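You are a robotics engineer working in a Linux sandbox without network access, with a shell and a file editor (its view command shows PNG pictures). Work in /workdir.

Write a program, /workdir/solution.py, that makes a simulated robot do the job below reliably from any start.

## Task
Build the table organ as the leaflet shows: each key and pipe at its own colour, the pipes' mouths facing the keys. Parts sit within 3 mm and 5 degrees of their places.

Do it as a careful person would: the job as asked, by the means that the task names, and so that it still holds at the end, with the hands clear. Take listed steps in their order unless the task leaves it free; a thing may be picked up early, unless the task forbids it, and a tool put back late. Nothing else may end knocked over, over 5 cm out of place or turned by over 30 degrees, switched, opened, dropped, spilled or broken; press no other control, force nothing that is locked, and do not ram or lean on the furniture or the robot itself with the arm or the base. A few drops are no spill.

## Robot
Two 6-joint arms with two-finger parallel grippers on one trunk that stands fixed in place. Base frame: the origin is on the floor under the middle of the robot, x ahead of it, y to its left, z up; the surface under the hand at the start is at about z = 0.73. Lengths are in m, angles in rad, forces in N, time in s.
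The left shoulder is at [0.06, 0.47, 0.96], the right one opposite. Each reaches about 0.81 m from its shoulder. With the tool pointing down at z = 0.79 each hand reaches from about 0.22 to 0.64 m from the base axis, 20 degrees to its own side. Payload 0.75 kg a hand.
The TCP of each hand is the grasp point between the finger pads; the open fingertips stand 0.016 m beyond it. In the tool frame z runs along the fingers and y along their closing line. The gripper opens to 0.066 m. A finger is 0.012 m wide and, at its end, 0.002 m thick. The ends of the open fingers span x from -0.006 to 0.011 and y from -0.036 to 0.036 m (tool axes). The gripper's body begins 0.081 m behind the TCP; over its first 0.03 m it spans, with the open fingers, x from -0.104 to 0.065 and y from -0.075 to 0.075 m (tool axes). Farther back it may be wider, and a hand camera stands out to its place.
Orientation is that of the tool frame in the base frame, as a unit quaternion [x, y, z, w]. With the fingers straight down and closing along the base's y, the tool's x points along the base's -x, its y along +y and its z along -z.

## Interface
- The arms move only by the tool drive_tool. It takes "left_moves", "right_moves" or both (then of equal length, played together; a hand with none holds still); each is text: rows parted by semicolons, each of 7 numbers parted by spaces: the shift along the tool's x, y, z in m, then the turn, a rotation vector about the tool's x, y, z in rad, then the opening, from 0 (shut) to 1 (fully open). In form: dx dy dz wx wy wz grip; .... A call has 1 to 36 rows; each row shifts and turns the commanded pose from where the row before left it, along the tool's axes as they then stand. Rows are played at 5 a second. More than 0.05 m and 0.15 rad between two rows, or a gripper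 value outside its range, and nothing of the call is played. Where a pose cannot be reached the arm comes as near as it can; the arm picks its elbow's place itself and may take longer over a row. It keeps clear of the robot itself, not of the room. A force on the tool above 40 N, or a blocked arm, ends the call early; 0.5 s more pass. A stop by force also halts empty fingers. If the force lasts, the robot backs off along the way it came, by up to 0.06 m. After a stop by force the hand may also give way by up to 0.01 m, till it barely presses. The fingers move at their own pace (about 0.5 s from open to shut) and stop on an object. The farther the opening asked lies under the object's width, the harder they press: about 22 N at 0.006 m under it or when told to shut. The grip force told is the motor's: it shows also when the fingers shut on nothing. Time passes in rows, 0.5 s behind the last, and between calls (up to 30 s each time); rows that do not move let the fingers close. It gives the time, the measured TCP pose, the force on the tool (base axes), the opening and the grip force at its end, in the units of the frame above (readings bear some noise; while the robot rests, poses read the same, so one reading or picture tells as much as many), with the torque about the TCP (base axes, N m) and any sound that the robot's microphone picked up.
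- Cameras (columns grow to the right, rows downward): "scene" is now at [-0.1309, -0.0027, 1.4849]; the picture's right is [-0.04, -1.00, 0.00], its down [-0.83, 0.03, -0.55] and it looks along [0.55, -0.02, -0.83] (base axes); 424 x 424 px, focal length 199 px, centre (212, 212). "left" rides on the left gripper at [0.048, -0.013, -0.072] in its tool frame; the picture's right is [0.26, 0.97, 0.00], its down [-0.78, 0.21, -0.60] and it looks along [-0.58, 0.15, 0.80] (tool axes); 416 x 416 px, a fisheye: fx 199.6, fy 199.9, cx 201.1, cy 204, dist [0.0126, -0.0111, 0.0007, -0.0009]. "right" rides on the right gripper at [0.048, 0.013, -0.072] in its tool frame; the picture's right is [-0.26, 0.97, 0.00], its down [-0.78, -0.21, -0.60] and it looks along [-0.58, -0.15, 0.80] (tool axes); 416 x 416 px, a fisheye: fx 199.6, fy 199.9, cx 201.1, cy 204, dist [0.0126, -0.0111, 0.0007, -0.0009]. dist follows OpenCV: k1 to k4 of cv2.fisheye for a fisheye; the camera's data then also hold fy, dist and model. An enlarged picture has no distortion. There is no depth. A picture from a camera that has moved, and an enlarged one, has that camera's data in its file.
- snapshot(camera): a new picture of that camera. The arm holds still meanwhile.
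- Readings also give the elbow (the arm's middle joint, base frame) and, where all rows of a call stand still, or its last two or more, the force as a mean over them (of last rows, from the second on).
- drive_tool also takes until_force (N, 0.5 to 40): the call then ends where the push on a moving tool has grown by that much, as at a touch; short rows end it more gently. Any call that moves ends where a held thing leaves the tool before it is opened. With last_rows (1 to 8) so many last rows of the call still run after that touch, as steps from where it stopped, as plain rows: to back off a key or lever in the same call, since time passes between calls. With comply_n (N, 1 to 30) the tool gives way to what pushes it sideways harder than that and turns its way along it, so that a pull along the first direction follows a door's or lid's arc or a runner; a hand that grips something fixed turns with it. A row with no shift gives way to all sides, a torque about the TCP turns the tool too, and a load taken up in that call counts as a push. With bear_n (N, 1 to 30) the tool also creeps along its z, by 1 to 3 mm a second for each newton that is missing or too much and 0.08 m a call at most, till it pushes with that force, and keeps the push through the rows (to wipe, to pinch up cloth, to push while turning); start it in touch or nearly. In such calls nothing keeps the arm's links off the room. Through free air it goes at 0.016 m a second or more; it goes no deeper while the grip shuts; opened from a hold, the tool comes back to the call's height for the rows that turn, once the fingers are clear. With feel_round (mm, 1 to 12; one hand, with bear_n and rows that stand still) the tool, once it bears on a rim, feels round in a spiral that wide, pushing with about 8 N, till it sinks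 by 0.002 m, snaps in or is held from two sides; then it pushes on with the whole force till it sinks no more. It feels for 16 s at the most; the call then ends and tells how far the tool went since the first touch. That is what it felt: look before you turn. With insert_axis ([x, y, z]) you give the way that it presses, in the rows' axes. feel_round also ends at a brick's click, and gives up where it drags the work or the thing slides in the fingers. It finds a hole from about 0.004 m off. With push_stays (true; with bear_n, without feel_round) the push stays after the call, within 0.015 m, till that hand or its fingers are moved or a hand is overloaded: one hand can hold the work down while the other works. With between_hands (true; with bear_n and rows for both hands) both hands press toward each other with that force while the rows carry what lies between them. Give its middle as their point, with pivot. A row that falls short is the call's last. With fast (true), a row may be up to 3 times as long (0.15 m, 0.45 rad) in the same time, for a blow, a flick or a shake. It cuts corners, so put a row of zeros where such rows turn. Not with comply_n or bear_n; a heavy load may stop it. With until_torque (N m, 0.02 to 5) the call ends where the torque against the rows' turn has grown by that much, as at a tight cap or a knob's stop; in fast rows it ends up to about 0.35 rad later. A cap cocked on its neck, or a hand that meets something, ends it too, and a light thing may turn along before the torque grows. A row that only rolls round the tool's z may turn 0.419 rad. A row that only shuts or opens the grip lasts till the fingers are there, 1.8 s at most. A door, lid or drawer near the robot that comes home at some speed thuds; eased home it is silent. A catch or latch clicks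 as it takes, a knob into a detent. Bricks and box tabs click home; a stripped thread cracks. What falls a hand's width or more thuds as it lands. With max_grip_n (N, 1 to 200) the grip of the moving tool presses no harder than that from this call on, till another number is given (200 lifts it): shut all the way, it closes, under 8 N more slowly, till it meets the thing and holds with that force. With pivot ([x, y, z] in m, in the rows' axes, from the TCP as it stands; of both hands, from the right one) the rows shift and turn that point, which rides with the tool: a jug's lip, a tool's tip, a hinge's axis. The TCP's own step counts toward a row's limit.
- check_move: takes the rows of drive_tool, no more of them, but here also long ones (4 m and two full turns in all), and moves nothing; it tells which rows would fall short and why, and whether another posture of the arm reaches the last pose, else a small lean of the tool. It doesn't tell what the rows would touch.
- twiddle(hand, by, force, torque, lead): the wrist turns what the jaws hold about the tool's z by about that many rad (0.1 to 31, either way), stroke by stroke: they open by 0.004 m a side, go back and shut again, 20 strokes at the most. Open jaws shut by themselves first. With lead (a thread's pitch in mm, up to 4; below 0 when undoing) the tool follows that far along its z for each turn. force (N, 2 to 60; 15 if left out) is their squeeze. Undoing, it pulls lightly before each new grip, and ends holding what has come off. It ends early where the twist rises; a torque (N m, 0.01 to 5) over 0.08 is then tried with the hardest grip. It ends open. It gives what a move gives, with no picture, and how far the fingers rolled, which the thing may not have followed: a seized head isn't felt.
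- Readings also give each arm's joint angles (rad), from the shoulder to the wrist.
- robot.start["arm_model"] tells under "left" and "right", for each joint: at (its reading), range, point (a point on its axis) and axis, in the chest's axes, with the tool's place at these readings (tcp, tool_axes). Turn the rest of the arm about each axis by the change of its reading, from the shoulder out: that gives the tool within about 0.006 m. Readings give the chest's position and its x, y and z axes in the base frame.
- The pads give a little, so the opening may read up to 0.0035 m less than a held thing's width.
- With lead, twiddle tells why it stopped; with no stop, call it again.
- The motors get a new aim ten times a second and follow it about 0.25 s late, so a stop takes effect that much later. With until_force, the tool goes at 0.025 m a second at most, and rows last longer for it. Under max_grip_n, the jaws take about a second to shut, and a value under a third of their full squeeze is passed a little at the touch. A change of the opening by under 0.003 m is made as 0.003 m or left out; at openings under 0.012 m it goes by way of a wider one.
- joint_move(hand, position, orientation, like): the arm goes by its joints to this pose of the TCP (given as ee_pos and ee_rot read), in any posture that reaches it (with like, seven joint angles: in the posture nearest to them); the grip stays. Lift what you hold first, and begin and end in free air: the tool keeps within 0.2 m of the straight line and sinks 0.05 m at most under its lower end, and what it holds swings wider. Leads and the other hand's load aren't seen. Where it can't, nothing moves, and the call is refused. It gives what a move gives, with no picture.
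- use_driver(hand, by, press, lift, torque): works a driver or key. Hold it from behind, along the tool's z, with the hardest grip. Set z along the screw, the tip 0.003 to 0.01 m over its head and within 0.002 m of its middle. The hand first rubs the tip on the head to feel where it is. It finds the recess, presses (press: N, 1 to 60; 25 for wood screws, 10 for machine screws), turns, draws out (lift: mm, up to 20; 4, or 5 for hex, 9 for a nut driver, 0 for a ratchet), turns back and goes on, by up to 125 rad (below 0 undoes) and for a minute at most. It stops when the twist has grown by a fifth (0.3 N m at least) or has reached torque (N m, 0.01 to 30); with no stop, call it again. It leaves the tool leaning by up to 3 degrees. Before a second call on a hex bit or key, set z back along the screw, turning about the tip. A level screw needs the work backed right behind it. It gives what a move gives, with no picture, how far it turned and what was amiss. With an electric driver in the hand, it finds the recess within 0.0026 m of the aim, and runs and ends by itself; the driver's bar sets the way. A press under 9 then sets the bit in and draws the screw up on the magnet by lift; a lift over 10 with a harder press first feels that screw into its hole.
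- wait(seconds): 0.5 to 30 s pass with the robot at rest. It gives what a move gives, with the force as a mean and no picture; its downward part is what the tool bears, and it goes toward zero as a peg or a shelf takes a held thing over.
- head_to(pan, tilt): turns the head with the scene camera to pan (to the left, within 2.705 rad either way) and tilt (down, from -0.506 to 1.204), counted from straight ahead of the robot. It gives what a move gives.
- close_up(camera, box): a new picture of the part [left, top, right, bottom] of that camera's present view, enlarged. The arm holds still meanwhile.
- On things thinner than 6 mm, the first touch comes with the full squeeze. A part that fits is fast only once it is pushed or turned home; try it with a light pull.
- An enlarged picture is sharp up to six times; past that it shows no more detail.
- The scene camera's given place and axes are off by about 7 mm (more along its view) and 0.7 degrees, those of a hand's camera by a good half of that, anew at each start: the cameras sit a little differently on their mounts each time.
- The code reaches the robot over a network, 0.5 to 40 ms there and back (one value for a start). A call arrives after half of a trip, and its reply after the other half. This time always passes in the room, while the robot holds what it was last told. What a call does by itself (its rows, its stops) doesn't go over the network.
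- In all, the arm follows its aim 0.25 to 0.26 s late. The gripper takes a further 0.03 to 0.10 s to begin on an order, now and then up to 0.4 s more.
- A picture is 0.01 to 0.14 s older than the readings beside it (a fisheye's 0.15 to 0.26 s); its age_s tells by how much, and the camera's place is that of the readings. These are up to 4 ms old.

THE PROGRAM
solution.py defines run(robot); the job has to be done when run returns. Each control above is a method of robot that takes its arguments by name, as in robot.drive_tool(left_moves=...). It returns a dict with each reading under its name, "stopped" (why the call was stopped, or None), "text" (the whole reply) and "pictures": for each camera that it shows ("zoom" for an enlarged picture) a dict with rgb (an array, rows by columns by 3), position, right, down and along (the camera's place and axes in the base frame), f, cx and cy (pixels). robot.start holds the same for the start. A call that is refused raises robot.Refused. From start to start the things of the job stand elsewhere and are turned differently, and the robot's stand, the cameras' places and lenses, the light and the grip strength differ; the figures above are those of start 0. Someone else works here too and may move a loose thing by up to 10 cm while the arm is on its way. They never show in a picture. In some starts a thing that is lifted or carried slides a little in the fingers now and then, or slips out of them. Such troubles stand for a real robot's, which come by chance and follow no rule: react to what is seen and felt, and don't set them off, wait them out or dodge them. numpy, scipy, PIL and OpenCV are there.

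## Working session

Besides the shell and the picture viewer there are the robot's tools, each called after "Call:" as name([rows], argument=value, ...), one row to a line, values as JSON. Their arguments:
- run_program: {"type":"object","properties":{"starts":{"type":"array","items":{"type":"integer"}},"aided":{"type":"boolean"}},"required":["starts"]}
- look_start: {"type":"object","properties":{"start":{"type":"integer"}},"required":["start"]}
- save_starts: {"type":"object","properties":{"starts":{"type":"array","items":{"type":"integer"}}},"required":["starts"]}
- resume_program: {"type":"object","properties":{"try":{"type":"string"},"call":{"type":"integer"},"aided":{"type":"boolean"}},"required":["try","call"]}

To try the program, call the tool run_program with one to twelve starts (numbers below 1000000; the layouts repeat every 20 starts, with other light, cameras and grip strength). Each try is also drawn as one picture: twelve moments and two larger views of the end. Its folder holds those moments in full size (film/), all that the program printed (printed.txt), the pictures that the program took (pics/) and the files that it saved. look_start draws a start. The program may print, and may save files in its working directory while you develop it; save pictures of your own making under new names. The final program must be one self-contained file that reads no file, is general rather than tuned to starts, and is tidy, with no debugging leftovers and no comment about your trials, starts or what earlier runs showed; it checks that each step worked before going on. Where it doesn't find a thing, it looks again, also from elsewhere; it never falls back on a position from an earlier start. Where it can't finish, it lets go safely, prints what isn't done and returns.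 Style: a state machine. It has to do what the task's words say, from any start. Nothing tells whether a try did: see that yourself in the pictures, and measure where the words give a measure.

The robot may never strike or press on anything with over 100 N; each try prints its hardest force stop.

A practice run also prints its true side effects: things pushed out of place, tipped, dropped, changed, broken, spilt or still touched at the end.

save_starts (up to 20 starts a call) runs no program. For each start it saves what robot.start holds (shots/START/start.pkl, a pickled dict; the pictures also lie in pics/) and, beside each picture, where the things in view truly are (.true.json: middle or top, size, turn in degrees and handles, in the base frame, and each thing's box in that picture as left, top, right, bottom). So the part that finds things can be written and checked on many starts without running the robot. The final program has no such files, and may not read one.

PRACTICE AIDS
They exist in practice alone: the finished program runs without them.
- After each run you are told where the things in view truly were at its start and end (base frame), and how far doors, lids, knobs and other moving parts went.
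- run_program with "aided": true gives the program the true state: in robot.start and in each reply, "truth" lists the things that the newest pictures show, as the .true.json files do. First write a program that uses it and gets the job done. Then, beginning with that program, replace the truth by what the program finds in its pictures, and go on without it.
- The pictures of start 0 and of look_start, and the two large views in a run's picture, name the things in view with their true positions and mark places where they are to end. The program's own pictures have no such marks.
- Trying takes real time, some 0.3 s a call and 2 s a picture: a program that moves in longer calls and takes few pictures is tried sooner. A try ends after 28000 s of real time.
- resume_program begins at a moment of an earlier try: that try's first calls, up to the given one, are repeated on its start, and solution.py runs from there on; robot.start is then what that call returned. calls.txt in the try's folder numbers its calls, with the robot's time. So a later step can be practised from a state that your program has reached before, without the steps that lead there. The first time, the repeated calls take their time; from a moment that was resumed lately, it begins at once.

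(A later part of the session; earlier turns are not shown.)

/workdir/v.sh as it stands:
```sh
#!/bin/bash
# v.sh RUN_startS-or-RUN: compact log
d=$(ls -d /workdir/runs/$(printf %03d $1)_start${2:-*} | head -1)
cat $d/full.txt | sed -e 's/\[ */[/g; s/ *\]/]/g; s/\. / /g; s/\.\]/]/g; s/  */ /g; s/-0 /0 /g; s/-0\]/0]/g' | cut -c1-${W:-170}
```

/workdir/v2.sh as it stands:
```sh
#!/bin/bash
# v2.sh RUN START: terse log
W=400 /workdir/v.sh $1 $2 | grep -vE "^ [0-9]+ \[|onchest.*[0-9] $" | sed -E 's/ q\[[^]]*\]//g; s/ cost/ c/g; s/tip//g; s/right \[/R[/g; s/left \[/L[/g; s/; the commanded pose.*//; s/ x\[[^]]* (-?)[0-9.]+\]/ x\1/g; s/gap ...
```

Call:
run_program(starts=[60,64,66,69,71,78])

```text
start 60: the program ran to its end; ended at 1211 s after 1218 calls; force stops 0; side effects: none; picture: runs/029_start60/film.png
truly, at the start (base frame, m): organ wind chest middle [0.497, -0.026, 0.769], turned 87.0 degrees; black key rail middle [0.271, 0.009, 0.748], turned -91.0 degrees; pipe rack board middle [0.358, -0.001, 0.75], turned -95.0 degrees; red organ key middle [0.597, -0.286, 0.738], turned -168.0 degrees; orange organ key middle [0.373, -0.339, 0.738], turned -80.0 degrees; yellow organ key middle [0.498, -0.514, 0.738], turned -172.0 degrees; green organ key middle [0.317, -0.236, 0.738], turned -97.0 degrees; teal organ key middle [0.336, -0.468, 0.738], turned -174.0 degrees; blue organ key middle [0.466, -0.332, 0.738], turned 154.0 degrees; purple organ key middle [0.333, -0.287, 0.738], turned -88.0 degrees; pink organ key middle [0.488, -0.251, 0.738], turned -85.0 degrees; red lipped organ pipe middle [0.448, 0.271, 0.841], turned -81.0 degrees; orange lipped organ pipe middle [0.445, 0.388, 0.833], turned -103.0 degrees; yellow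 lipped organ pipe middle [0.45, 0.213, 0.825], turned -84.0 degrees; green lipped organ pipe middle [0.447, 0.329, 0.821], turned -69.0 degrees; teal lipped organ pipe middle [0.375, 0.328, 0.815], turned -95.0 degrees
truly, at the end (base frame, m): organ wind chest middle [0.497, -0.026, 0.769], turned 87.0 degrees; black key rail middle [0.505, -0.026, 0.805], turned -93.0 degrees; pipe rack board middle [0.441, -0.024, 0.806], turned -93.0 degrees; red organ key middle [0.532, -0.154, 0.804], turned 87.0 degrees; orange organ key middle [0.533, -0.118, 0.804], turned 87.0 degrees; yellow organ key middle [0.535, -0.082, 0.804], turned 87.0 degrees; green organ key middle [0.537, -0.046, 0.804], turned 88.0 degrees; teal organ key middle [0.537, -0.011, 0.804], turned 87.0 degrees; blue organ key middle [0.539, 0.025, 0.804], turned 87.0 degrees; purple organ key middle [0.54, 0.063, 0.804], turned 87.0 degrees; pink organ key middle [0.543, 0.098, 0.804], turned 87.0 degrees; red lipped organ pipe middle [0.437, -0.15, 0.891], turned 88.0 degrees; orange lipped organ pipe middle [0.439, -0.114, 0.883], turned 87.0 degrees; yellow lipped organ pipe middle [0.44, -0.077, 0.875], turned 87.0 degrees; green lipped organ pipe middle [0.442, -0.041, 0.872], turned 87.0 degrees; teal lipped organ pipe middle [0.444, -0.005, 0.865], turned 87.0 degrees
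Setback: the pink key can't be taken to its place as it is held.
   onchest 1211 key rail [-0.1 -0.  -0.2 -0.  -0.  -0. ] 0.78/29 0.84/31 
The organ is built.
real 1537s cpu 175s

start 64: the program ran to its end; ended at 1477 s after 1444 calls; force stops 0; side effects: none; picture: runs/029_start64/film.png
truly, at the start (base frame, m): organ wind chest middle [0.491, -0.014, 0.769], turned -87.0 degrees; black key rail middle [0.263, -0.049, 0.748], turned -88.0 degrees; pipe rack board middle [0.326, 0.024, 0.75], turned -92.0 degrees; red organ key middle [0.601, -0.303, 0.738], turned -62.0 degrees; orange organ key middle [0.354, -0.395, 0.738], turned -96.0 degrees; yellow organ key middle [0.562, -0.482, 0.738], turned -30.0 degrees; green organ key middle [0.363, -0.254, 0.738], turned -96.0 degrees; teal organ key middle [0.441, -0.523, 0.738], turned 109.0 degrees; blue organ key middle [0.517, -0.33, 0.738], turned -12.0 degrees; purple organ key middle [0.361, -0.312, 0.738], turned -82.0 degrees; pink organ key middle [0.483, -0.229, 0.738], turned 76.0 degrees; red lipped organ pipe middle [0.586, 0.307, 0.841], turned -89.0 degrees; orange lipped organ pipe middle [0.6, 0.423, 0.833], turned -111.0 degrees; yellow lipped organ pipe middle [0.58, 0.25, 0.825], turned -92.0 degrees; green lipped organ pipe middle [0.593, 0.365, 0.821], turned -77.0 degrees; teal lipped organ pipe middle [0.522, 0.374, 0.815], turned -103.0 degrees
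truly, at the end (base frame, m): organ wind chest middle [0.491, -0.014, 0.769], turned -87.0 degrees; black key rail middle [0.484, -0.014, 0.804], turned -87.0 degrees; pipe rack board middle [0.548, -0.011, 0.806], turned -87.0 degrees; red organ key middle [0.445, 0.111, 0.804], turned -88.0 degrees; orange organ key middle [0.448, 0.074, 0.804], turned -88.0 degrees; yellow organ key middle [0.45, 0.039, 0.804], turned -87.0 degrees; green organ key middle [0.451, 0.003, 0.804], turned -87.0 degrees; teal organ key middle [0.453, -0.034, 0.804], turned -88.0 degrees; blue organ key middle [0.454, -0.07, 0.804], turned -87.0 degrees; purple organ key middle [0.455, -0.106, 0.804], turned -88.0 degrees; pink organ key middle [0.457, -0.142, 0.804], turned -87.0 degrees; red lipped organ pipe middle [0.541, 0.115, 0.891], turned -87.0 degrees; orange lipped organ pipe middle [0.542, 0.079, 0.883], turned -87.0 degrees; yellow lipped organ pipe middle [0.547, 0.04, 0.875], turned -86.0 degrees; green lipped organ pipe middle [0.545, 0.006, 0.872], turned -89.0 degrees; teal lipped organ pipe middle [0.547, -0.029, 0.865], turned -88.0 degrees
Setback: the red key can't be taken to its place as it is held.
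Setback: the red pipe doesn't go in.
Setback: the red pipe doesn't sit right.
   onchest 1432 yellow pipe [-0.2 -0.6  1.3 -1.4  1.1 -0.5] 0.67/35 0.65/33 
The organ is built.
real 1890s cpu 193s

start 66: the program ran to its end; ended at 1406 s after 1426 calls; force stops 0; side effects: none; picture: runs/029_start66/film.png
truly, at the start (base frame, m): organ wind chest middle [0.479, 0.02, 0.769], turned -92.0 degrees; black key rail middle [0.266, -0.018, 0.748], turned -95.0 degrees; pipe rack board middle [0.346, 0.0, 0.75], turned -91.0 degrees; red organ key middle [0.498, -0.258, 0.738], turned -73.0 degrees; orange organ key middle [0.432, -0.409, 0.738], turned -89.0 degrees; yellow organ key middle [0.534, -0.482, 0.738], turned -127.0 degrees; green organ key middle [0.339, -0.236, 0.738], turned 112.0 degrees; teal organ key middle [0.411, -0.498, 0.738], turned -52.0 degrees; blue organ key middle [0.469, -0.342, 0.738], turned -113.0 degrees; purple organ key middle [0.335, -0.309, 0.738], turned -106.0 degrees; pink organ key middle [0.58, -0.268, 0.738], turned 171.0 degrees; red lipped organ pipe middle [0.382, 0.302, 0.841], turned -108.0 degrees; orange lipped organ pipe middle [0.434, 0.407, 0.833], turned -130.0 degrees; yellow lipped organ pipe middle [0.357, 0.25, 0.825], turned -111.0 degrees; green lipped organ pipe middle [0.408, 0.354, 0.821], turned -96.0 degrees; teal lipped organ pipe middle [0.343, 0.386, 0.815], turned -122.0 degrees
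truly, at the end (base frame, m): organ wind chest middle [0.479, 0.019, 0.769], turned -92.0 degrees; black key rail middle [0.471, 0.02, 0.805], turned -92.0 degrees; pipe rack board middle [0.535, 0.017, 0.806], turned -93.0 degrees; red organ key middle [0.444, 0.148, 0.804], turned -92.0 degrees; orange organ key middle [0.444, 0.111, 0.804], turned -93.0 degrees; yellow organ key middle [0.441, 0.074, 0.804], turned -92.0 degrees; green organ key middle [0.441, 0.04, 0.804], turned -92.0 degrees; teal organ key middle [0.439, 0.003, 0.804], turned -92.0 degrees; blue organ key middle [0.438, -0.034, 0.804], turned -92.0 degrees; purple organ key middle [0.435, -0.069, 0.804], turned -92.0 degrees; pink organ key middle [0.433, -0.105, 0.804], turned -92.0 degrees; red lipped organ pipe middle [0.539, 0.143, 0.891], turned -93.0 degrees; orange lipped organ pipe middle [0.538, 0.107, 0.883], turned -93.0 degrees; yellow lipped organ pipe middle [0.537, 0.07, 0.875], turned -92.0 degrees; green lipped organ pipe middle [0.535, 0.035, 0.872], turned -92.0 degrees; teal lipped organ pipe middle [0.533, -0.001, 0.865], turned -92.0 degrees
Setback: the right arm fell short.
Setback: the red key can't be taken to its place as it is held.
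   onchest 1413 pink pipe [-0.   0.2  0.2 -0.4 -0.  -0.4] 0.81/80 0.83/58 
The organ is built.
real 1891s cpu 187s

start 69: the program ran to its end; ended at 1514 s after 1434 calls; force stops 0; side effects: none; picture: runs/029_start69/film.png
truly, at the start (base frame, m): organ wind chest middle [0.617, -0.064, 0.769], turned 8.0 degrees; black key rail middle [0.315, -0.192, 0.748], turned -95.0 degrees; pipe rack board middle [0.398, -0.116, 0.75], turned -91.0 degrees; red organ key middle [0.632, -0.419, 0.738], turned -69.0 degrees; orange organ key middle [0.369, -0.506, 0.738], turned 97.0 degrees; yellow organ key middle [0.612, -0.662, 0.738], turned 167.0 degrees; green organ key middle [0.354, -0.396, 0.738], turned -73.0 degrees; teal organ key middle [0.376, -0.577, 0.738], turned 57.0 degrees; blue organ key middle [0.516, -0.585, 0.738], turned -36.0 degrees; purple organ key middle [0.43, -0.452, 0.738], turned -93.0 degrees; pink organ key middle [0.607, -0.278, 0.738], turned 90.0 degrees; red lipped organ pipe middle [0.545, 0.199, 0.841], turned -73.0 degrees; orange lipped organ pipe middle [0.527, 0.315, 0.833], turned -95.0 degrees; yellow lipped organ pipe middle [0.553, 0.142, 0.825], turned -76.0 degrees; green lipped organ pipe middle [0.536, 0.256, 0.821], turned -61.0 degrees; teal lipped organ pipe middle [0.465, 0.246, 0.815], turned -87.0 degrees
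truly, at the end (base frame, m): organ wind chest middle [0.437, -0.036, 0.769], turned 1.0 degrees; black key rail middle [0.438, -0.044, 0.805], turned 1.0 degrees; pipe rack board middle [0.437, 0.021, 0.806], turned 1.0 degrees; red organ key middle [0.312, -0.078, 0.804], turned 1.0 degrees; orange organ key middle [0.348, -0.078, 0.804], turned 1.0 degrees; yellow organ key middle [0.384, -0.077, 0.804], turned 1.0 degrees; green organ key middle [0.421, -0.077, 0.804], turned 2.0 degrees; teal organ key middle [0.457, -0.075, 0.804], turned 1.0 degrees; blue organ key middle [0.492, -0.074, 0.804], turned 1.0 degrees; purple organ key middle [0.528, -0.074, 0.804], turned 1.0 degrees; pink organ key middle [0.565, -0.073, 0.804], turned 2.0 degrees; red lipped organ pipe middle [0.311, 0.016, 0.891], turned 1.0 degrees; orange lipped organ pipe middle [0.346, 0.017, 0.883], turned 1.0 degrees; yellow lipped organ pipe middle [0.382, 0.017, 0.875], turned 1.0 degrees; green lipped organ pipe middle [0.419, 0.018, 0.872], turned 1.0 degrees; teal lipped organ pipe middle [0.455, 0.019, 0.865], turned 2.0 degrees
Setback: the pink key can't be taken to its place as it is held.
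Setback: the green pipe doesn't sit right.
   onchest 1417 blue pipe [-0.5  0.1  0.5  0.6  0.  -0.1] 0.85/50 0.86/50 
The organ is built.
real 2003s cpu 296s

start 71: the program ran to its end; ended at 1702 s after 1683 calls; force stops 0; side effects: none; picture: runs/029_start71/film.png
truly, at the start (base frame, m): organ wind chest middle [0.545, 0.056, 0.769], turned -92.0 degrees; black key rail middle [0.3, 0.069, 0.748], turned -90.0 degrees; pipe rack board middle [0.391, 0.055, 0.75], turned -87.0 degrees; red organ key middle [0.556, -0.237, 0.738], turned -89.0 degrees; orange organ key middle [0.382, -0.287, 0.738], turned -85.0 degrees; yellow organ key middle [0.507, -0.414, 0.738], turned 50.0 degrees; green organ key middle [0.429, -0.174, 0.738], turned 118.0 degrees; teal organ key middle [0.348, -0.392, 0.738], turned 169.0 degrees; blue organ key middle [0.492, -0.339, 0.738], turned -98.0 degrees; purple organ key middle [0.425, -0.241, 0.738], turned -83.0 degrees; pink organ key middle [0.568, -0.175, 0.738], turned -75.0 degrees; red lipped organ pipe middle [0.474, 0.353, 0.841], turned -105.0 degrees; orange lipped organ pipe middle [0.52, 0.46, 0.833], turned -127.0 degrees; yellow lipped organ pipe middle [0.451, 0.3, 0.825], turned -108.0 degrees; green lipped organ pipe middle [0.497, 0.406, 0.821], turned -93.0 degrees; teal lipped organ pipe middle [0.431, 0.435, 0.815], turned -119.0 degrees
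truly, at the end (base frame, m): organ wind chest middle [0.523, 0.052, 0.769], turned -100.0 degrees; black key rail middle [0.515, 0.053, 0.805], turned 80.0 degrees; pipe rack board middle [0.579, 0.042, 0.806], turned 80.0 degrees; red organ key middle [0.505, 0.182, 0.804], turned -100.0 degrees; orange organ key middle [0.499, 0.148, 0.804], turned -100.0 degrees; yellow organ key middle [0.492, 0.112, 0.804], turned -100.0 degrees; green organ key middle [0.488, 0.075, 0.804], turned -100.0 degrees; teal organ key middle [0.482, 0.041, 0.804], turned -99.0 degrees; blue organ key middle [0.475, 0.005, 0.804], turned -100.0 degrees; purple organ key middle [0.468, -0.031, 0.804], turned -99.0 degrees; pink organ key middle [0.463, -0.066, 0.804], turned -100.0 degrees; red lipped organ pipe middle [0.598, 0.167, 0.891], turned -99.0 degrees; orange lipped organ pipe middle [0.592, 0.131, 0.883], turned -99.0 degrees; yellow lipped organ pipe middle [0.586, 0.096, 0.875], turned -99.0 degrees; green lipped organ pipe middle [0.58, 0.06, 0.872], turned -100.0 degrees; teal lipped organ pipe middle [0.575, 0.025, 0.865], turned -100.0 degrees
Setback: the right arm fell short.
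Setback: the red key can't be taken to its place as it is held.
Setback: the right arm fell short.
Setback: the purple key isn't where it was.
   onchest 1666 pink pipe [ 0.   0.2  0.2 -0.3  0.1 -0. ] 0.74/73 0.75/74 
The organ is built.
real 2107s cpu 217s

start 78: the program ran to its end; ended at 1526 s after 1427 calls; force stops 0; side effects: none; picture: runs/029_start78/film.png
truly, at the start (base frame, m): organ wind chest middle [0.529, -0.015, 0.769], turned -177.0 degrees; black key rail middle [0.215, 0.072, 0.748], turned -89.0 degrees; pipe rack board middle [0.302, -0.027, 0.75], turned -95.0 degrees; red organ key middle [0.549, -0.377, 0.738], turned 10.0 degrees; orange organ key middle [0.246, -0.388, 0.738], turned -117.0 degrees; yellow organ key middle [0.423, -0.531, 0.738], turned -125.0 degrees; green organ key middle [0.269, -0.292, 0.738], turned -134.0 degrees; teal organ key middle [0.313, -0.526, 0.738], turned 21.0 degrees; blue organ key middle [0.443, -0.394, 0.738], turned -73.0 degrees; purple organ key middle [0.392, -0.334, 0.738], turned 96.0 degrees; pink organ key middle [0.45, -0.236, 0.738], turned -125.0 degrees; red lipped organ pipe middle [0.548, 0.215, 0.841], turned -57.0 degrees; orange lipped organ pipe middle [0.5, 0.321, 0.833], turned -79.0 degrees; yellow lipped organ pipe middle [0.573, 0.163, 0.825], turned -60.0 degrees; green lipped organ pipe middle [0.524, 0.268, 0.821], turned -45.0 degrees; teal lipped organ pipe middle [0.459, 0.239, 0.815], turned -71.0 degrees
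truly, at the end (base frame, m): organ wind chest middle [0.429, -0.018, 0.769], turned 169.0 degrees; black key rail middle [0.43, -0.009, 0.805], turned 169.0 degrees; pipe rack board middle [0.419, -0.073, 0.806], turned 169.0 degrees; red organ key middle [0.56, -0.002, 0.804], turned 169.0 degrees; orange organ key middle [0.525, 0.006, 0.804], turned 170.0 degrees; yellow organ key middle [0.49, 0.012, 0.804], turned 169.0 degrees; green organ key middle [0.455, 0.019, 0.804], turned 169.0 degrees; teal organ key middle [0.419, 0.025, 0.804], turned 169.0 degrees; blue organ key middle [0.383, 0.032, 0.804], turned 169.0 degrees; purple organ key middle [0.348, 0.038, 0.804], turned 170.0 degrees; pink organ key middle [0.312, 0.045, 0.804], turned 169.0 degrees; red lipped organ pipe middle [0.543, -0.095, 0.891], turned 169.0 degrees; orange lipped organ pipe middle [0.507, -0.088, 0.883], turned 169.0 degrees; yellow lipped organ pipe middle [0.472, -0.081, 0.875], turned 169.0 degrees; green lipped organ pipe middle [0.437, -0.074, 0.872], turned 169.0 degrees; teal lipped organ pipe middle [0.401, -0.068, 0.865], turned 169.0 degrees
solution.py:1406: UserWarning: Gimbal lock detected. Setting third angle to zero since it is not possible to uniquely determine all angles.
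  self.discover(view, thing, fit)
Setback: the orange key isn't where it was.
   onchest 1414 pink pipe [-0.1 -0.1  0.3  0.1 -0.4 -1.1] 0.83/67 0.80/67 
The organ is built.
real 1961s cpu 315s
```

```bash
cd /workdir; ls runs/029_start64 runs/029_start64/film | head -40; ls runs/029_start64/pics | tail -3; ./v2.sh 029 64 | sed -n '/green pipe/,$p' | head -50
```

```text
runs/029_start64:
calls.txt
film
film.png
full.txt
log.pkl
pics
printed.txt
solution.py

runs/029_start64/film:
00_0s.png
01_46s.png
02_93s.png
03_147s.png
04_230s.png
05_356s.png
06_543s.png
07_670s.png
08_829s.png
09_1023s.png
10_1258s.png
11_1477s.png
993_right.png
999_left.json
999_left.png/workdir/v.sh: line 3: printf: 029: invalid octal number
ls: cannot access '/workdir/runs/002_start64': No such file or directory
cat: /full.txt: No such file or directory
```

```bash
cd /workdir && grep -n -B8 -A6 "fell short" runs/029_start66/full.txt runs/029_start71/full.txt | cut -c20-230
```

```text
ll.txt:1:Setback: the right arm fell short.
ll.txt-2-   nofit 17 teal key 0.43 30
ll.txt-3-   nofit 17 pink pipe 0.49 43
ll.txt-4-   nofit 17 green pipe 0.39 31
ll.txt-5-   nofit 17 green pipe 0.33 26
ll.txt-6-   nofit 17 red pipe 0.34 46
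ll.txt-7-   nofit 17 red pipe 0.32 43

ll.txt-7-   nofit 16 pipe stand 0.38 24
ll.txt-8-   nofit 16 red key 0.38 23
ll.txt-9-   nofit 16 red key 0.38 22
ll.txt-10-   nofit 16 teal key 0.42 32
ll.txt-11-   nofit 16 teal key 0.42 32
ll.txt-12-   nofit 16 green pipe 0.43 41
ll.txt-13-survey [16] missing ['purple pipe', 'teal pipe', 'orange pipe'] chest [547.78  48.95] -91.3
ll.txt-14-   nofit 23 chest 0.57 185
ll.txt:15:Setback: the right arm fell short.
ll.txt-16-survey [55] missing ['purple pipe', 'teal pipe'] chest [547.75  48.96] -91.3
ll.txt-17-calibrated [111] [array([  54.,    4.,    3., -168.,   -9.,   77.]), array([ 12.,  -1.,  -5.,  -5., -12.,  -5.])] [array([ 1.6, -5. , -2.2,  1.4,  2.5, -1.2]), array([ 1. ,  0.9, -3.7, -1.3, -0.5,  5.8
ll.txt-18-   nofit 114 red key 0.37 22
ll.txt-19-   nofit 114 red key 0.37 22
ll.txt-20-   nofit 114 teal key 0.40 30
ll.txt-21-   nofit 114 teal key 0.40 30

ll.txt-75-   439 [ 0.9  1.7 22.6] [ 0.8  1.7 22.8] rot [ 0.4 -0.2  0.2] 0.73 0.72 0.99 0.75 
ll.txt-76-   443 [ 0.   0.5 17.5] [-0.1  0.5 17.6] rot [0.1 0.1 0.2] 0.70 0.70 0.99 1.00 
ll.txt-77-   447 [-0.5  0.1 -0.9] [-0.4  0.1 -0.9] rot [-0.  -0.2 -0.1] 0.77 0.76 0.98 0.75 
ll.txt-78-   onchest 451 yellow key [-0.9 -0.7 -0.4  0.1 -0.1 -0.4] 0.99/116 0.86/97 
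ll.txt-79-[454 496s] green key: right tip[ 0. 32.  6.] z[ 0.  -0.2 -1. ] x[ 0.  -1.   0.2] q[ 0.7  0.6  1.9 -0.1  0.5 -2.8] gap16 cost0.40
ll.txt-80-  closed [475] w18.8 off [ 0.1  0.1  0.1  0.1  0.1 -0. ]
ll.txt-81-  next [478] right tip[ 0. 32.  6.] z[-0.  -0.2 -1. ] x[-0.  -1.   0.2] q[ 1.3  0.5  2.  -1.6  1.4 -2.1] gap14 cost0.16 | left tip[  0. -32.   8.] z[ 0.   0.7 -0.7] x[-0.   0.7  0.7] q[ 1.   0.5  1.8 -
ll.txt-82-  closed [497] w19.1 off [ 1.2  0.6  1.  -0.3  0.5  0.4]
ll.txt:83:Setback: the right arm fell short.
ll.txt-84-  next [506] left tip[  0. -31.   9.] z[ 0.   0.7 -0.7] x[0.  0.7 0.7] q[ 1.   0.6  1.7 -1.3  0.6 -1.3] gap9 cost1.94
ll.txt-85-  REFUSED 512 joint_move it found no way there; nothing moved
ll.txt-86-  REFUSED 513 joint_move it found no way there; nothing moved
ll.txt-87-  REFUSED 515 joint_move it found no way there; nothing moved
ll.txt-88-   521 [-4.1 -1.2 31.5] [-4.4 -1.2 31.3] rot [-0.4  0.7  0.7] 1.00 0.85 0.97 1.00 
ll.txt-89-   525 [ 0.4 -0.5 20.6] [ 0.5 -0.5 20.4] rot [-0.3 -0.1 -0.1] 0.99 0.86 0.95 1.00 
```

```bash
cd /workdir && head -22 runs/029_start66/calls.txt | cut -c1-420; echo; sed -n '499,507p' runs/029_start71/calls.txt | cut -c1-420; ./v2.sh 29 64 | sed -n '/green pipe:/,$p' | head -48
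```

```text
1 1.7 s head_to
2 2.8 s wait
3 2.8 s snapshot
4 4.0 s joint_move
5 5.3 s joint_move
6 6.6 s joint_move
7 8.1 s joint_move
8 9.5 s joint_move
9 10.9 s joint_move
10 11.9 s wait
11 13.0 s wait
12 14.3 s joint_move
13 15.6 s joint_move
14 16.6 s wait
15 16.6 s close_up
16 16.6 s close_up
17 16.7 s close_up
18 21.6 s close_up
19 23.7 s joint_move
20 24.9 s joint_move
21 26.2 s joint_move
22 27.5 s joint_move

499 544.4 s drive_tool
500 545.4 s wait
501 545.4 s snapshot
502 547.6 s joint_move
503 549.0 s joint_move
504 550.5 s joint_move
505 554.1 s joint_move
506 555.1 s wait
507 556.8 s joint_move
[678 649s] green pipe: L[0 0 151] z[0 0 -1] x g16 c0.27
 closed [695] w22.4
 next [698] L[0 0 159] z[0 0 -1] x g14 c0.56 | R[0 0 114] z[0 0.9 -0.4] x g14 c0.00
 closed [724] w22.4
 next [733] R[0 0 115] z[0 0.9 -0.4] x g14 c1.00
[758 742s] yellow pipe: L[0 0 161] z[0 0.6 -0.8] x g16 c0.17
 closed [778] w23.2
 next [781] L[0 -1 160] z[0 0.6 -0.8] x g14 c0.02 | R[0 6 75] z[0 1 0] x g14 c0.00
 closed [806] w23.2
 next [815] R[0 4 76] z[0 1 0] x g14 c0.31 | L[0 0 120] z[0.8 0 -0.6] x g14 c0.00
 closed [835] w23.2
 next [843] L[0 0 120] z[0.8 0 -0.6] x g14 c0.74
 REFUSED 845 
 REFUSED 846 
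[873 872s] orange pipe: L[0 0 175] z[0 0.3 -0.9] x- g16 c0.09
 closed [889] w24.1
 next [892] L[0 0 175] z[0 0.3 -0.9] x- g14 c0.05 | R[0 7 75] z[0 1 0] x g14 c0.00
 REFUSED 895 
 closed [916] w24.1
 next [924] R[0 7 74] z[0 1 0] x g14 c0.25 | L[0 0 178] z[0.9 0 -0.4] x g14 c0.00
 closed [944] w24.1
 next [952] L[-1 0 179] z[0.9 0 -0.4] x g14 c0.96
 REFUSED 953 
 REFUSED 955 
[984 991s] red pipe: L[0 0 151] z[0.6 0 -0.8] x- g16 c0.28
 closed [999] w24.9
 next [1002] L[-2 0 151] z[0.6 0 -0.8] x- g14 c0.71
Setback: the red pipe doesn't go in.
 next [1021] L[-2 0 151] z[0.6 0 -0.8] x- g14 c1.96
 onchest 1043 red pipe [-0.4 0.1 1.2 -1.2 -1 2.9] 0.78/132 0.78/136 BAD
 onchest 1049 red pipe [-0.1 0 0.1 -1.6 -0.7 0.1] 0.87/87 0.87/87 BAD
Setback: the red pipe doesn't sit right.
survey [1052] missing [] chest [492.87 -16.38] -87.9
[1055 1054s] red pipe: L[0 0 195] z[0.9 0 -0.4] x g16 c0.48
 closed [1069] w24.9
 next [1072] L[0 0 195] z[0.9 0 -0.4] x g14 c0.90
 onchest 1099 yellow pipe [0 0.2 0.4 -2.1 1.8 -1] 0.84/111 0.84/111 BAD
[1106 1108s] teal pipe: L[0 0 140] z[0.3 0 -0.9] x g16 c0.09
 closed [1120] w21.6
 next [1123] L[0 0 139] z[0.4 0 -0.9] x g14 c0.45 | R[0 0 100] z[-0.8 0 -0.6] x g14 c0.00
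 REFUSED 1127 
 REFUSED 1143 
 closed [1146] w21.6
 next [1155] R[0 0 100] z[-0.8 0 -0.6] x g14 c0.75
[1183 1201s] blue pipe: L[0 0 129] z[0.3 0 -0.9] x g16 c0.09
 closed [1201] w21.0
 next [1204] L[0 0 127] z[0.3 0 -0.9] x g14 c0.46 | R[0 0 89] z[-0.8 0 -0.6] x g14 c0.00
 closed [1228] w20.7
```

```bash
cd /workdir && ./v.sh 29 64 | sed -n '/next \[843\]/,/teal pipe:/p' | grep -v "REFUSED\|closed\|next" | cut -c1-150; grep "onchest" runs/029_start64/full.txt | tail -14 | cut -c1-120
```

```text
 852 [-1.9 4.6 44.4] [-1.2 4.5 44.4] rot [0.3 1.3 -1] 0.83 0.85 0.78 0.86 
 857 [-0.2 -0.3 48] [-0.2 -0.1 48] rot [-0.3 0.2 0.2] 0.69 0.86 0.84 0.87 
 862 [-0.3 -0.4 42.6] [-0.3 -0.4 42.6] rot [-0.1 0 0.1] 0.70 0.88 0.79 0.86 
 866 [-0.6 -0.2 3.3] [-0.8 -0.4 3.3] rot [0.4 -0.3 0.5] 0.84 0.84 0.97 0.81 
 onchest 870 yellow pipe [-0.2 -0.2 -0.3 0.2 -0.3 0.6] 0.81/122 0.79/118 
[873 872s] orange pipe: left tip[0 0 175] z[0 0.3 -0.9] x[0 -0.9 -0.3] q[0.1 0.5 1.4 0.1 1 -0.4] gap16 cost0.09
 963 [5.7 -3.2 60.9] [4.9 -3.2 60.9] rot [-0.1 -1.5 -0.7] 0.98 0.87 0.94 0.81 
 968 [0.1 2.2 50.2] [0 2 50.2] rot [0.3 -0.1 -0.1] 0.83 0.87 0.95 0.75 
 973 [-0.8 -0.9 45.3] [-0.7 -0.8 45.3] rot [-0.3 0.3 0.3] 0.80 0.79 0.90 0.73 
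 977 [-0.7 -0.1 0.8] [-0.8 0 0.8] rot [-0.3 -0.2 0.5] 0.84 0.83 0.91 0.66 
 onchest 981 orange pipe [-0.2 0.1 0.4 -1.2 -0.4 0.5] 0.91/116 0.91/118 
[984 991s] red pipe: left tip[0 0 151] z[0.6 0 -0.8] x[-0.8 0 -0.6] q[0.1 0.7 1.1 0.6 1.3 -1.6] gap16 cost0.28
 1007 [-0.4 -2.2 59.8] [-0.4 -2.1 59.8] rot [-0.1 0 -0.1] 0.98 0.96 0.95 0.88 
 1012 [1.5 -1.5 49.4] [1.5 -1.4 49.4] rot [-0.2 -0.1 -0.1] 0.97 0.96 0.93 0.86 
 1016 [0.6 0 47] [0.6 -0.1 47] rot [0.1 -0.2 0.1] 0.97 0.94 0.93 0.94 
 1020 [0.6 0.7 11.1] [0.6 0.4 11.1] rot [0.6 0 0.8] 0.65 0.94 0.73 0.87 
Setback: the red pipe doesn't go in.
 1025 [-1.2 -1.3 63.4] [-1.3 -1.5 63.4] rot [0.3 -0.2 0.1] 0.97 0.94 0.93 0.88 
 1030 [-1.2 1 48.1] [-1.1 1 48.1] rot [0 0.2 -0.3] 0.97 0.97 0.88 0.82 
 1035 [-0.2 0.5 43.8] [-0.2 0.5 43.8] rot [0.1 -0.1 0.1] 0.97 0.93 0.93 0.86 
 1039 [-0.5 0 1.1] [-0.5 0.1 1.1] rot [-0.2 0 0.4] 0.98 0.91 0.70 0.90 
 onchest 1043 red pipe [-0.4 0.1 1.2 -1.2 -1 2.9] 0.78/132 0.78/136 BAD
 onchest 1049 red pipe [-0.1 0 0.1 -1.6 -0.7 0.1] 0.87/87 0.87/87 BAD
Setback: the red pipe doesn't sit right.
survey [1052] missing [] chest [492.87 -16.38] -87.9
[1055 1054s] red pipe: left tip[0 0 195] z[0.9 0 -0.4] x[0.4 0 0.9] q[0.3 0.6 1.3 1.2 1.1 1.4] gap16 cost0.48
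 1077 [1.4 -4.4 59.7] [1.4 -4.3 59.7] rot [-0.3 0 -0.6] 0.83 0.84 0.76 0.89 
 1081 [-0.3 -1 48.2] [-0.2 -1 48.2] rot [-0.1 0.2 0] 0.81 0.80 0.73 0.85 
 1085 [-0.4 -0.4 44.7] [-0.3 -0.3 44.7] rot [-0.1 0.3 0.1] 0.97 0.85 0.76 0.87 
 1089 [-1 0.5 0.8] [-0.8 0.6 0.8] rot [-0.2 0.3 0.6] 0.97 0.90 0.75 0.87 
 onchest 1093 red pipe [-0.4 0 1.7 0.1 -0.2 0.7] 0.77/101 0.80/106 
 onchest 1099 key rail [0 0 -0.1 0 0 0.1] 0.93/225 0.93/224 
 onchest 1099 red pipe [-0.2 0.1 0.2 -0.1 -0.2 -0.6] 0.89/91 0.89/89 
 onchest 1099 orange pipe [-0.1 0.1 0.1 0.1 -0.1 0.3] 0.78/109 0.78/109 
 onchest 1099 yellow pipe [0 0.2 0.4 -2.1 1.8 -1] 0.84/111 0.84/111 BAD
 onchest 1099 green pipe [0.1 0.1 0.1 0.1 0 -1.4] 0.83/105 0.83/104 
 onchest 1103 yellow pipe [0 -0.2 0.8 -1.2 1.1 -0.3] 0.73/63 0.75/62 
[1106 1108s] teal pipe: left tip[0 0 140] z[0.3 0 -0.9] x[0.9 0 0.3] q[0.1 0.6 1.4 0.4 1.3 1.3] gap16 cost0.09
   onchest 1180 teal pipe [-0.2  0.1  0.5  0.3 -0.5 -0.5] 0.86/114 0.89/116 
   onchest 1259 blue pipe [-0.2 -0.   0.6  0.3 -0.5 -0.7] 0.89/103 0.90/104 
   onchest 1340 purple pipe [-0.1  0.2  1.5  0.5 -0.3 -0.9] 0.87/110 0.91/116 
   onchest 1422 pink pipe [ 0.2 -0.1  0.6  0.4  0.  -0.6] 0.82/97 0.85/99 
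   onchest 1428 key rail [-0.1  0.  -0.1 -0.1  0.   0. ] 0.92/223 0.93/222 
   onchest 1428 red pipe [-0.1  0.2  0.2 -0.1 -0.1 -0.3] 0.89/90 0.86/101 
   onchest 1428 orange pipe [-0.1  0.2  0.2  0.1 -0.   0.2] 0.80/111 0.81/112 
   onchest 1428 yellow pipe [-0.   0.2  0.4 -2.2  2.1  0.9] 0.81/108 0.83/110 BAD
   onchest 1428 green pipe [ 0.1  0.1  0.1 -0.   0.1 -1.2] 0.83/104 0.82/103 
   onchest 1428 teal pipe [-0.2  0.2  0.1 -0.  -0.1 -1.3] 0.71/79 0.72/81 
   onchest 1428 blue pipe [-0.1  0.1  0.1 -0.1 -0.1 -0.5] 0.88/64 0.85/64 
   onchest 1428 purple pipe [ 0.   0.   0.1 -0.2  0.  -0.3] 0.82/60 0.82/60 
   onchest 1428 pink pipe [ 0.4  0.1  0.3 -0.3  0.1 -0.6] 0.78/74 0.78/74 
   onchest 1432 yellow pipe [-0.2 -0.6  1.3 -1.4  1.1 -0.5] 0.67/35 0.65/33 
```

```bash
cd /workdir && cat parts/50_scene.py; cat lib.py | head -30; cat show.py | head -30
```

```text
# ---------------------------------------------------------------- what is where

HEAD_TILT = 0.9
DECK = Boxes.of(((-0.3, -0.7, 0.772), (0.176, 0.7, 0.835)))
DECK_SHADOW = 0.235
FIXTURES = Boxes.of(((-1, -2, 0), (2, 2, TABLE)), ((-0.2, -0.07, 0), (-0.06, 0.07, 1.38)), ((-0.22, -0.12, 1.38), (-0.03, 0.12, 1.6)),
                    ((-0.02, 0.39, 0), (0.13, 0.55, 0.96)), ((-0.02, -0.55, 0), (0.13, -0.39, 0.96)))
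ANY_PIPE = Boxes.of(((-0.018, -0.018, 0), (0.018, 0.018, PIPE_HEIGHTS[0] * MM)))
ON_TABLE = spread((4, 4, 0.5), (0.3, 0.3, 3))
IN_HAND = spread((1.5, 0.6, 1.5), (0.45, 2.5, 0.45))
SLIPPED = spread((7, 1, 7), (0.7, 12, 0.7))
JUST_SEEN = spread(0.5, 0.1)
HAND_ERROR = spread(2.5, 0.6)
FIT_FLOOR = spread(0.12, 0.05)
ROUGHLY = spread((8, 8, 0.5), (0.3, 0.3, 8))
ASKEW = spread(7, 10)
WOODS = ("oak", "pine")
TWIN_DOUBT = 1.12, 6


class Astray(Trouble):
    """The chest has to be found anew."""


def upright(cov, T):
    """A spread along the base's axes, expressed in the frame of a thing at T."""
    return carried(cov, pose(T[:3, :3]))


def grounded(view, thing, T):
    """If T is nearly a resting pose: that pose, on the camera's ray through the thing. A picture tells little about depth."""
    for rest in thing.rests + thing.falls:
        floor = T @ inv(rest.T)
        if tilt_of(floor) < 4 * DEG and abs(floor[2, 3] - TABLE) < 0.009:
            ray = apply(T, thing.surface.mean(0)) - view.T[:3, 3]
            return levelled(shift(*ray * (TABLE - floor[2, 3]) / ray[2]) @ floor, TABLE) @ rest.T
    return T


def likeliest(view, thing, groups):
    """The two poses of each group that agree best with a picture, the best first."""
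    cover = DECK.moved(inv(view.T))
    scored = [sorted(((rough_score(view, thing.shape, inv(view.T) @ T, cover), T) for T in group), key=lambda g: -g[0]) for group in groups]
    return [T for score, T in sorted((g for group in scored for g in group[:2]), key=lambda g: -g[0]) if score > 0.12]


def guesses(view, rests, level, ignore):
    """For each patch of a thing's paint in the picture, the resting poses that put the thing there."""
    for rest in rests:
        mark = apply(rest.T, rest.mark)
        for pixels in view.blobs(rest.paint, ignore[rest.paint in WOODS], 15 if rest.paint == "oak" else 1):
            points = view.on_level(pixels[::1 + len(pixels) // 600], level + mark[2])[:, :2]
            middle, (sizes, axes) = points.mean(0), np.linalg.eigh(np.cov(points.T))
            if not 0.5 < np.sqrt(12 * sizes[1]) / rest.length < 1.6 or np.linalg.norm(middle) > 1.1:
                continue
            if rest.axis is None:
                toward = view.T[:2, 3] - middle
                yaws = np.arctan2(toward[0], -toward[1]) + np.arange(-60, 61, 15) * DEG
            else:
                axis = rest.T[:3, :3] @ rest.axis
                yaws = np.arctan2(axes[1, 1], axes[0, 1]) - np.arctan2(axis[1], axis[0]) + np.array([0, np.pi])
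            slips = [(-back, 0) for back in ((0, 4, 8, 12) if points[:, 0].min() < DECK_SHADOW else (0,))]
            if rest.paint == "oak":
                yaws, slips = yaws[0] + np.arange(-15, 16, 5) * DEG, list(product(range(-16, 33, 8), range(-20, 21, 10)))
            yield [flat(*middle + np.array(slip) * MM, level, yaw) @ shift(*-mark[:2]) @ rest.T for yaw in yaws for slip in slips]


class Scene:
    """The robot's picture of the table, and the cameras that keep it true."""

    def __init__(self, robot):
        self.robot = robot
        self.arms = [Arm(robot, side) for side in SIDES]
        self.chest, self.stand, self.parts = make_chest(), make_stand(), make_parts()
        self.clutter = Boxes.of(((0.25, -0.7, TABLE), (0.9, 0.7, 0.96)))
        self.white = {name: white_of(picture["rgb"]) for name, picture in robot.start["pictures"].items()}
        self.head, self.head_error, self.calibrated = None, np.eye(4), False

    def fit_mount(self, arm, pictures):
        """Finds how a hand's camera sits from the fingers' silhouette, which is what is dark in all its pictures."""
        light = np.max([picture["rgb"] for picture in pictures], 0) / self.white[arm.side]
        view, T = View({**pictures[0], "rgb": np.interp(light, (0.42, 1), (0.22, 1))}, 1), inv(CAMERA_MOUNTS[arm.side])
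        fit = locate(view, finger_outline(arm.width), T, carried(spread((2.3, 2.3, 5), 0.25), T), Boxes(), tries=4)
        if fit.share > 0.7:
            arm.mount = inv(fit.T)

    def fit_offsets(self, sights, head_sight=None):
        """Fits the joints' offsets, the head camera's error and the chest's pose to views of the chest."""
        start = levelled(self.chest.T, TABLE + CHEST_HEIGHT * MM)
        prior = np.r_[np.tile((0.014, 0.018, 0.018, 0.035, 0.035, 0.035), 2), 0.005, 0.005, 0.008, [0.007] * 3, 0.03, 0.03, 0.05]

        def misfit(camera, chest, seen, cov):
            return np.linalg.solve(np.linalg.cholesky(cov + FIT_FLOOR), to_twist(inv(camera @ seen) @ chest))

        def residuals(x):
            chest, out = start @ flat(x[18], x[19], 0, x[20]), [x / prior]
            for arm, q, seen, cov in sights:
                camera = tool_at(arm.side, q + x[:12].reshape(2, 6)[self.arms.index(arm)]) @ arm.mount
                out.append(misfit(camera, chest, seen, cov + carried(spread(1.1, 0.3), seen)))
            if head_sight:
                out.append(misfit(head_sight[0] @ from_twist(x[12:18]), chest, *head_sight[1:]))
            return np.concatenate(out)

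        x = np.zeros(21)
        for loss in ("linear", "soft_l1"):
            x = least_squares(residuals, x, x_scale=prior, loss=loss, f_scale=2.5, ftol=1e-4).x
        for arm, offset in zip(self.arms, x[:12].reshape(2, 6)):
            arm.offset = offset
        if head_sight:
            self.head_error, self.calibrated = from_twist(x[12:18]), True
            self.chest.T = start @ flat(x[18], x[19], 0, x[20])

    def other(self, arm):
        return self.arms[arm is self.arms[0]]

    def by_distance(self, point):
        """The arms, the one nearer to a point first."""
        return sorted(self.arms, key=lambda arm: np.linalg.norm(point - shoulder_of(arm.side)))

    def solids(self, *but):
        """The boxes of all known things, both arms and the robot's deck."""
        return sum((t.boxes() for t in [self.chest, self.stand] + self.parts + self.arms if t not in but), DECK)

    def obstacles(self, *but):
        """Also the clutter and, while a pipe hasn't been found, the holes of the stand in which it may be."""
        unseen = any(p.kind == "pipe" and p.T is None and not p.handled for p in self.parts)
        hidden = [ANY_PIPE.moved(self.stand.T @ shift(*hole)) for hole in self.open_holes()] if unseen else []
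        return sum(hidden, FIXTURES + self.clutter + self.solids(*but))

    def open_holes(self):
        """The holes of the stand in which no known pipe is."""
        known = [part.T[:3, 3] for part in self.parts if part.kind == "pipe" and part.T is not None]
        holes = STAND_HOLES if self.stand.T is not None else []
        return [hole for hole in holes if all(np.linalg.norm(apply(self.stand.T, hole) - foot) > 0.025 for foot in known)]

    def put(self, thing, T):
        """Records a pose. What is seated on the chest goes with it."""
        thing.T = T
        for part in self.riders(thing):
            part.T = None if T is None else T @ part.seat

    def hand_view(self, arm):
        arm.settle()
        view = View(self.robot.snapshot(camera=arm.side)["pictures"][arm.side], self.white[arm.side])
        view.T, view.cov = arm.T @ arm.mount, HAND_ERROR
        return view

    def aim_head(self):
        self.robot.head_to(pan=0.0, tilt=HEAD_TILT)
        self.robot.wait(seconds=0.5)
        self.head = View(self.robot.snapshot(camera="scene")["pictures"]["scene"], self.white["scene"])

    def head_picture(self, box):
        for arm in self.arms:
            arm.settle()
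        return self.robot.close_up(camera="scene", box=[int(v) for v in box])["pictures"]["zoom"]

    def from_head(self, picture):
        view = View(picture, self.white["scene"])
        view.T, view.cov = view.read @ self.head_error, spread(1.5, 0.15) if self.calibrated else view.cov
        return view

    def head_view(self, points):
        """An enlarged picture of the head camera that shows the points."""
        uv = self.head.project(apply(inv(self.head.read @ self.head_error), points))
        size = int(np.clip(np.ptp(uv, axis=0).max() + 10, 70, 300))
        corner = np.clip((uv.min(0) + uv.max(0) - size) / 2, 0, self.head.image.shape[0] - size).astype(int)
        return self.from_head(self.head_picture([*corner, *corner + size]))

    def sight_chest(self, *more):
        """A view of the head camera that shows the chest and some more points, and the chest's fit in it."""
        view = self.head_view(np.vstack([apply(self.chest.T, self.chest.surface), *more]))
        fit = self.measure(view, self.chest, ON_TABLE)
        if not fit:
            raise Astray("the chest isn't where it was")
        return view, fit

    def overview(self):
        """The whole table in three enlarged pictures side by side."""
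        size = min(int(0.64 * self.head.focal[0]), self.head.image.shape[1] // 3)
        left, top = np.round(self.head.centre - (1.5 * size, 0.48 * size))
        tiles = [self.head_picture([left + k * size, top, left + (k + 1) * size, top + size]) for k in range(3)]
        return self.from_head({**tiles[0], "rgb": np.hstack([tile["rgb"] for tile in tiles])})

    def riders(self, thing):
        return [part for part in self.parts if part.seat is not None and thing is self.chest]

    def shape_of(self, thing):
        """The chest is seen with what is seated on it, and the pipe rack adds to its edges."""
        shape = thing.shape
        for part in self.riders(thing):
            shape = shape.joined(part.shape, part.seat, part.name == "pipe rack")
        return shape

    def cover(self, view, thing):
        """What else may hide a thing from a camera, in that camera's frame."""
        cover = self.solids(thing, *self.riders(thing)).moved(inv(view.T))
        return cover.only(cover.distances(np.zeros(3)) > 0.014)

    def measure(self, view, thing, cov, T=None, least=0.5, in_hand=False):
        """Fits a thing that is expected at T (else where it was last seen). The fit's pose is in the base frame."""
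        seen_at = inv(view.T) @ (thing.T if T is None else T)
        cov = cov if in_hand else cov + carried(view.cov, seen_at)
        fit = locate(view, self.shape_of(thing), seen_at, cov, self.cover(view, thing))
        fit.T = view.T @ fit.T
        return fit if fit.share >= least and fit.found >= 20 else None

    def identify(self, view, thing, cov, in_hand=False):
        """Takes an unsure thing to be turned as that twin which a view favours. Gives the turn."""
        turns = [np.eye(4)] + thing.twins
        if not thing.unsure or not thing.twins:
            return turns[0]
        fits = [self.measure(view, thing, carried(cov, turn), thing.T @ turn, in_hand=in_hand) for turn in turns]
        scores = [fit.score if fit else 0 for fit in fits]
        turn = turns[np.argmax([np.polyval(TWIN_DOUBT, scores[0])] + scores[1:])]
        thing.T = thing.T @ turn
        for arm in self.arms:
            if arm.part is thing:
                arm.grasp = inv(turn) @ arm.grasp
        return turn

    def showing(self, view, thing):
        """How many points of a thing's outline a camera should see."""
        line = Outline(view, self.shape_of(thing), inv(view.T) @ thing.T, self.cover(view, thing))
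        return (line.inner != line.outer).sum()

    def in_sight(self, view, thing):
        return self.showing(view, thing) > 35

    def in_holes(self, view, thing):
        """For each hole of the stand over which a pipe's band or lip shows, the poses of that pipe in it."""
        rest = thing.rests[0]
        for hole in self.open_holes() if rest.axis is None else ():
            poses = (flat(*apply(self.stand.T, hole), yaw) for yaw in np.arange(0, 360, 15) * DEG)
            yield [T for T in poses if (view.T[:3, 3] - T[:3, 3]) @ T[:3, 1] < 0.05
                   and any(view.shows(rest.paint, apply(T, mark), 0.012) for mark in (rest.mark, np.r_[rest.mark[:2], LIP_HEIGHT]))]

    def find(self, view, thing, fallen=False):
        """Searches a whole picture for a thing as it is laid out on the table, or else as it may have fallen."""
        robot = view.behind(DECK.grown(0.003) + self.arms[0].boxes() + self.arms[1].boxes())
        ignore = robot, robot | view.behind(sum((p.boxes() for p in self.parts if p.kind != "key"), Boxes()).grown(0.002))
        ways = [(self.in_holes(view, thing), ROUGHLY), (guesses(view, thing.rests, TABLE, ignore), ROUGHLY)]
        if fallen:
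            ways += [(guesses(view, thing.falls, TABLE, ignore), ROUGHLY + spread(1, 2))]
            ways += [([[self.chest.T @ home for home in thing.homes]] if self.chest.T is not None else [], ASKEW)]
            ways += [(guesses(view, thing.rests + thing.falls, TABLE + level * MM, ignore), ASKEW) for level in (10, 40, CHEST_HEIGHT + 8)]
        best = None
        for groups, cov in ways:
            for T in likeliest(view, thing, groups)[:4]:
                fit = self.measure(view, thing, upright(cov, T), T)
                if fit and (best is None or fit.share > best.share + 0.03):
                    best = fit
                if best and best.share > (0.88 if fallen else 0.75):
                    return best
        return best

    def loose(self):
        """The things that stand by themselves, in the order in which they hide each other."""
        parts = [p for p in self.parts if p.seat is None and all(arm.part is not p for arm in self.arms)]
        return [self.chest] + sorted(parts, key=lambda p: p.kind == "pipe" and p.surface[:, 2].max()) + [self.stand]

    def missing(self):
        return [thing for thing in self.loose() if thing.T is None]

    def check(self, view):
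        """Forgets the poses of loose things that the view shows to be gone."""
        for thing in self.loose():
            if thing.T is not None and self.in_sight(view, thing):
                fit = self.measure(view, thing, upright(ON_TABLE, thing.T))
                self.put(thing, grounded(view, thing, fit.T) if fit else None)

    def search(self, view):
        """Looks for the things whose poses aren't known: twice, as one that is found helps to find the next."""
        for thing in self.missing():
            fit = self.find(view, thing)
            if fit and fit.share > 0.75:
                self.discover(view, thing, fit)
        for thing in self.missing():
            fit = self.find(view, thing, fallen=thing.handled)
            if fit:
                self.discover(view, thing, fit)

    def discover(self, view, thing, fit):
        self.put(thing, grounded(view, thing, fit.T))
        thing.unsure = thing.handled

    def mark_clutter(self, view):
        """Whatever else shows at the back of the table (the leaflet, say) counts as a tall obstacle."""
        light = view.tones[..., 2]
        marked = (cv2.morphologyEx(light, cv2.MORPH_BLACKHAT, np.ones((7, 7))) > 0.13) | (np.abs(view.tones[..., 0]) > 0.25)
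        marked &= ~view.behind(self.solids().grown(0.012))
        feet = view.on_level(np.argwhere(marked)[:, ::-1], TABLE)
        feet = feet[(feet[:, 0] > 0.5) & (feet[:, 0] < 0.85) & (np.abs(feet[:, 1]) < 0.6)]
        self.clutter = Boxes()
        for y in np.arange(-0.6, 0.6, 0.03):
            xs = np.sort(feet[(feet[:, 1] >= y) & (feet[:, 1] < y + 0.03), 0])
            if len(xs) > 12:
                self.clutter += Boxes.of(*[((xs[4] + back, y, TABLE), (xs[4] + 0.15, y + 0.03, TABLE + top))
                                           for back, top in ((0, 0.08), (0.015, 0.16), (0.03, 0.26))])
import numpy as np, cv2, pickle, json, glob, time, sys
from scipy.spatial.transform import Rotation
for _f in sorted(glob.glob('/workdir/parts/*.py')):
    exec(compile(open(_f).read(),_f,'exec'))
np.set_printoptions(suppress=True,linewidth=200)
J6=[0,1,3,4,5,6]
def loadpic(p):
    d=json.load(open(p[:-4]+'.json')); d['rgb']=cv2.imread(p)[...,::-1].copy(); return d
def save(n,im): cv2.imwrite(n,np.ascontiguousarray(im[...,::-1]))
def rgb8(v,g=1.0): return (255*np.clip(v.image*0.8,0,1)**g).astype(np.uint8)
def grid(ims,cols,h=424,names=None):
    ims=[np.ascontiguousarray(cv2.resize(i,(int(round(i.shape[1]*h/i.shape[0])),h),interpolation=cv2.INTER_AREA if i.shape[0]>h else cv2.INTER_CUBIC)) for i in ims]
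    w=max(i.shape[1] for i in ims); ims=[np.pad(i,((0,0),(0,w-i.shape[1]),(0,0))) for i in ims]
    for i,n in zip(ims,names or []): cv2.putText(i,str(n),(3,14),0,0.45,(255,255,0),1)
    while len(ims)%cols: ims.append(np.zeros_like(ims[0]))
    return np.vstack([np.hstack(ims[i:i+cols]) for i in range(0,len(ims),cols)])
def rectify(v,M,xr,yr,res,z=0,g=1.0):
    Xg,Yg=np.meshgrid(np.arange(xr[0],xr[1],res),np.arange(yr[1],yr[0],-res))
    uv=v.project(apply(M,np.stack([Xg,Yg,np.full_like(Xg,z)],-1))).astype(np.float32)
    return cv2.remap(rgb8(v,g),uv[...,0],uv[...,1],cv2.INTER_CUBIC)
def ruled(im,xr,yr,res,step=10):
    im=np.ascontiguousarray(im); o=im.copy()
    for x in range(int(np.ceil(xr[0]*1e3/step))*step,int(xr[1]*1e3),step):
        u=int(round((x/1e3-xr[0])/res)); cv2.line(o,(u,0),(u,im.shape[0]),(0,255,255))
        if x%(2*step)==0: cv2.putText(im,str(x),(u-10,12),0,0.38,(0,0,255)); cv2.putText(o,str(x),(u-10,12),0,0.38,(0,0,255))
    for y in range(int(np.ceil(yr[0]*1e3/step))*step,int(yr[1]*1e3),step):
        u=int(round((yr[1]-y/1e3)/res)); cv2.line(o,(0,u),(im.shape[1],u),(0,255,255))
        if y%(2*step)==0: cv2.putText(im,str(y),(2,u+3),0,0.38,(0,0,255)); cv2.putText(o,str(y),(2,u+3),0,0.38,(0,0,255))
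    return (im*0.8+o*0.2).astype(np.uint8)
def rr(v,M,xr,yr,res,step=10,g=1.0):
exec(open('lib.py').read())
import os
_a=sys.argv[1].split('.'); run=sorted(glob.glob('runs/%03d_start%s'%(int(_a[0]),_a[1] if len(_a)>1 else '*')))[0]; L=pickle.load(open(run+'/log.pkl','rb'))
TH={t.name:t for t in make_parts()+[make_chest()]}
_pc=[int(l.split()[0]) for l in open(run+'/calls.txt') if l.split()[-1] in('snapshot','close_up')]
_pf=[f for f in sorted(glob.glob(run+'/pics/*.png'),key=lambda f:int(os.path.basename(f).split('_')[0])) if not os.path.basename(f).startswith('000')]
assert len(_pc)==len(_pf),(len(_pc),len(_pf))
def picfile(n): return _pf[_pc.index(n)]
def viewof(n):
    f=picfile(n); cam=os.path.basename(f)[:-4].split('_')[1]; cam='scene' if cam=='zoom' else cam
    return View(loadpic(f),L['fits'][0]['white'][cam])
if __name__=='__main__':
    ims=[];names=[]
    for n in map(int,sys.argv[2].split(',')):
        v=viewof(n); F=[f for f in L['fits'] if f['pic']==n]; s=832/v.image.shape[0]
        ims.append(overlay(v,[(TH[f['name']].shape,f['T'],Boxes(*f['cover'])) for f in F],s)); names.append('%d '%n+' '.join('%s %.2f'%(f['name'][:7],f['share']) for f in F))
    c=int(sys.argv[3]) if len(sys.argv)>3 else min(3,len(ims))
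    save('tmp/show.png',grid(ims,c,min(832,1500//c),names))
```

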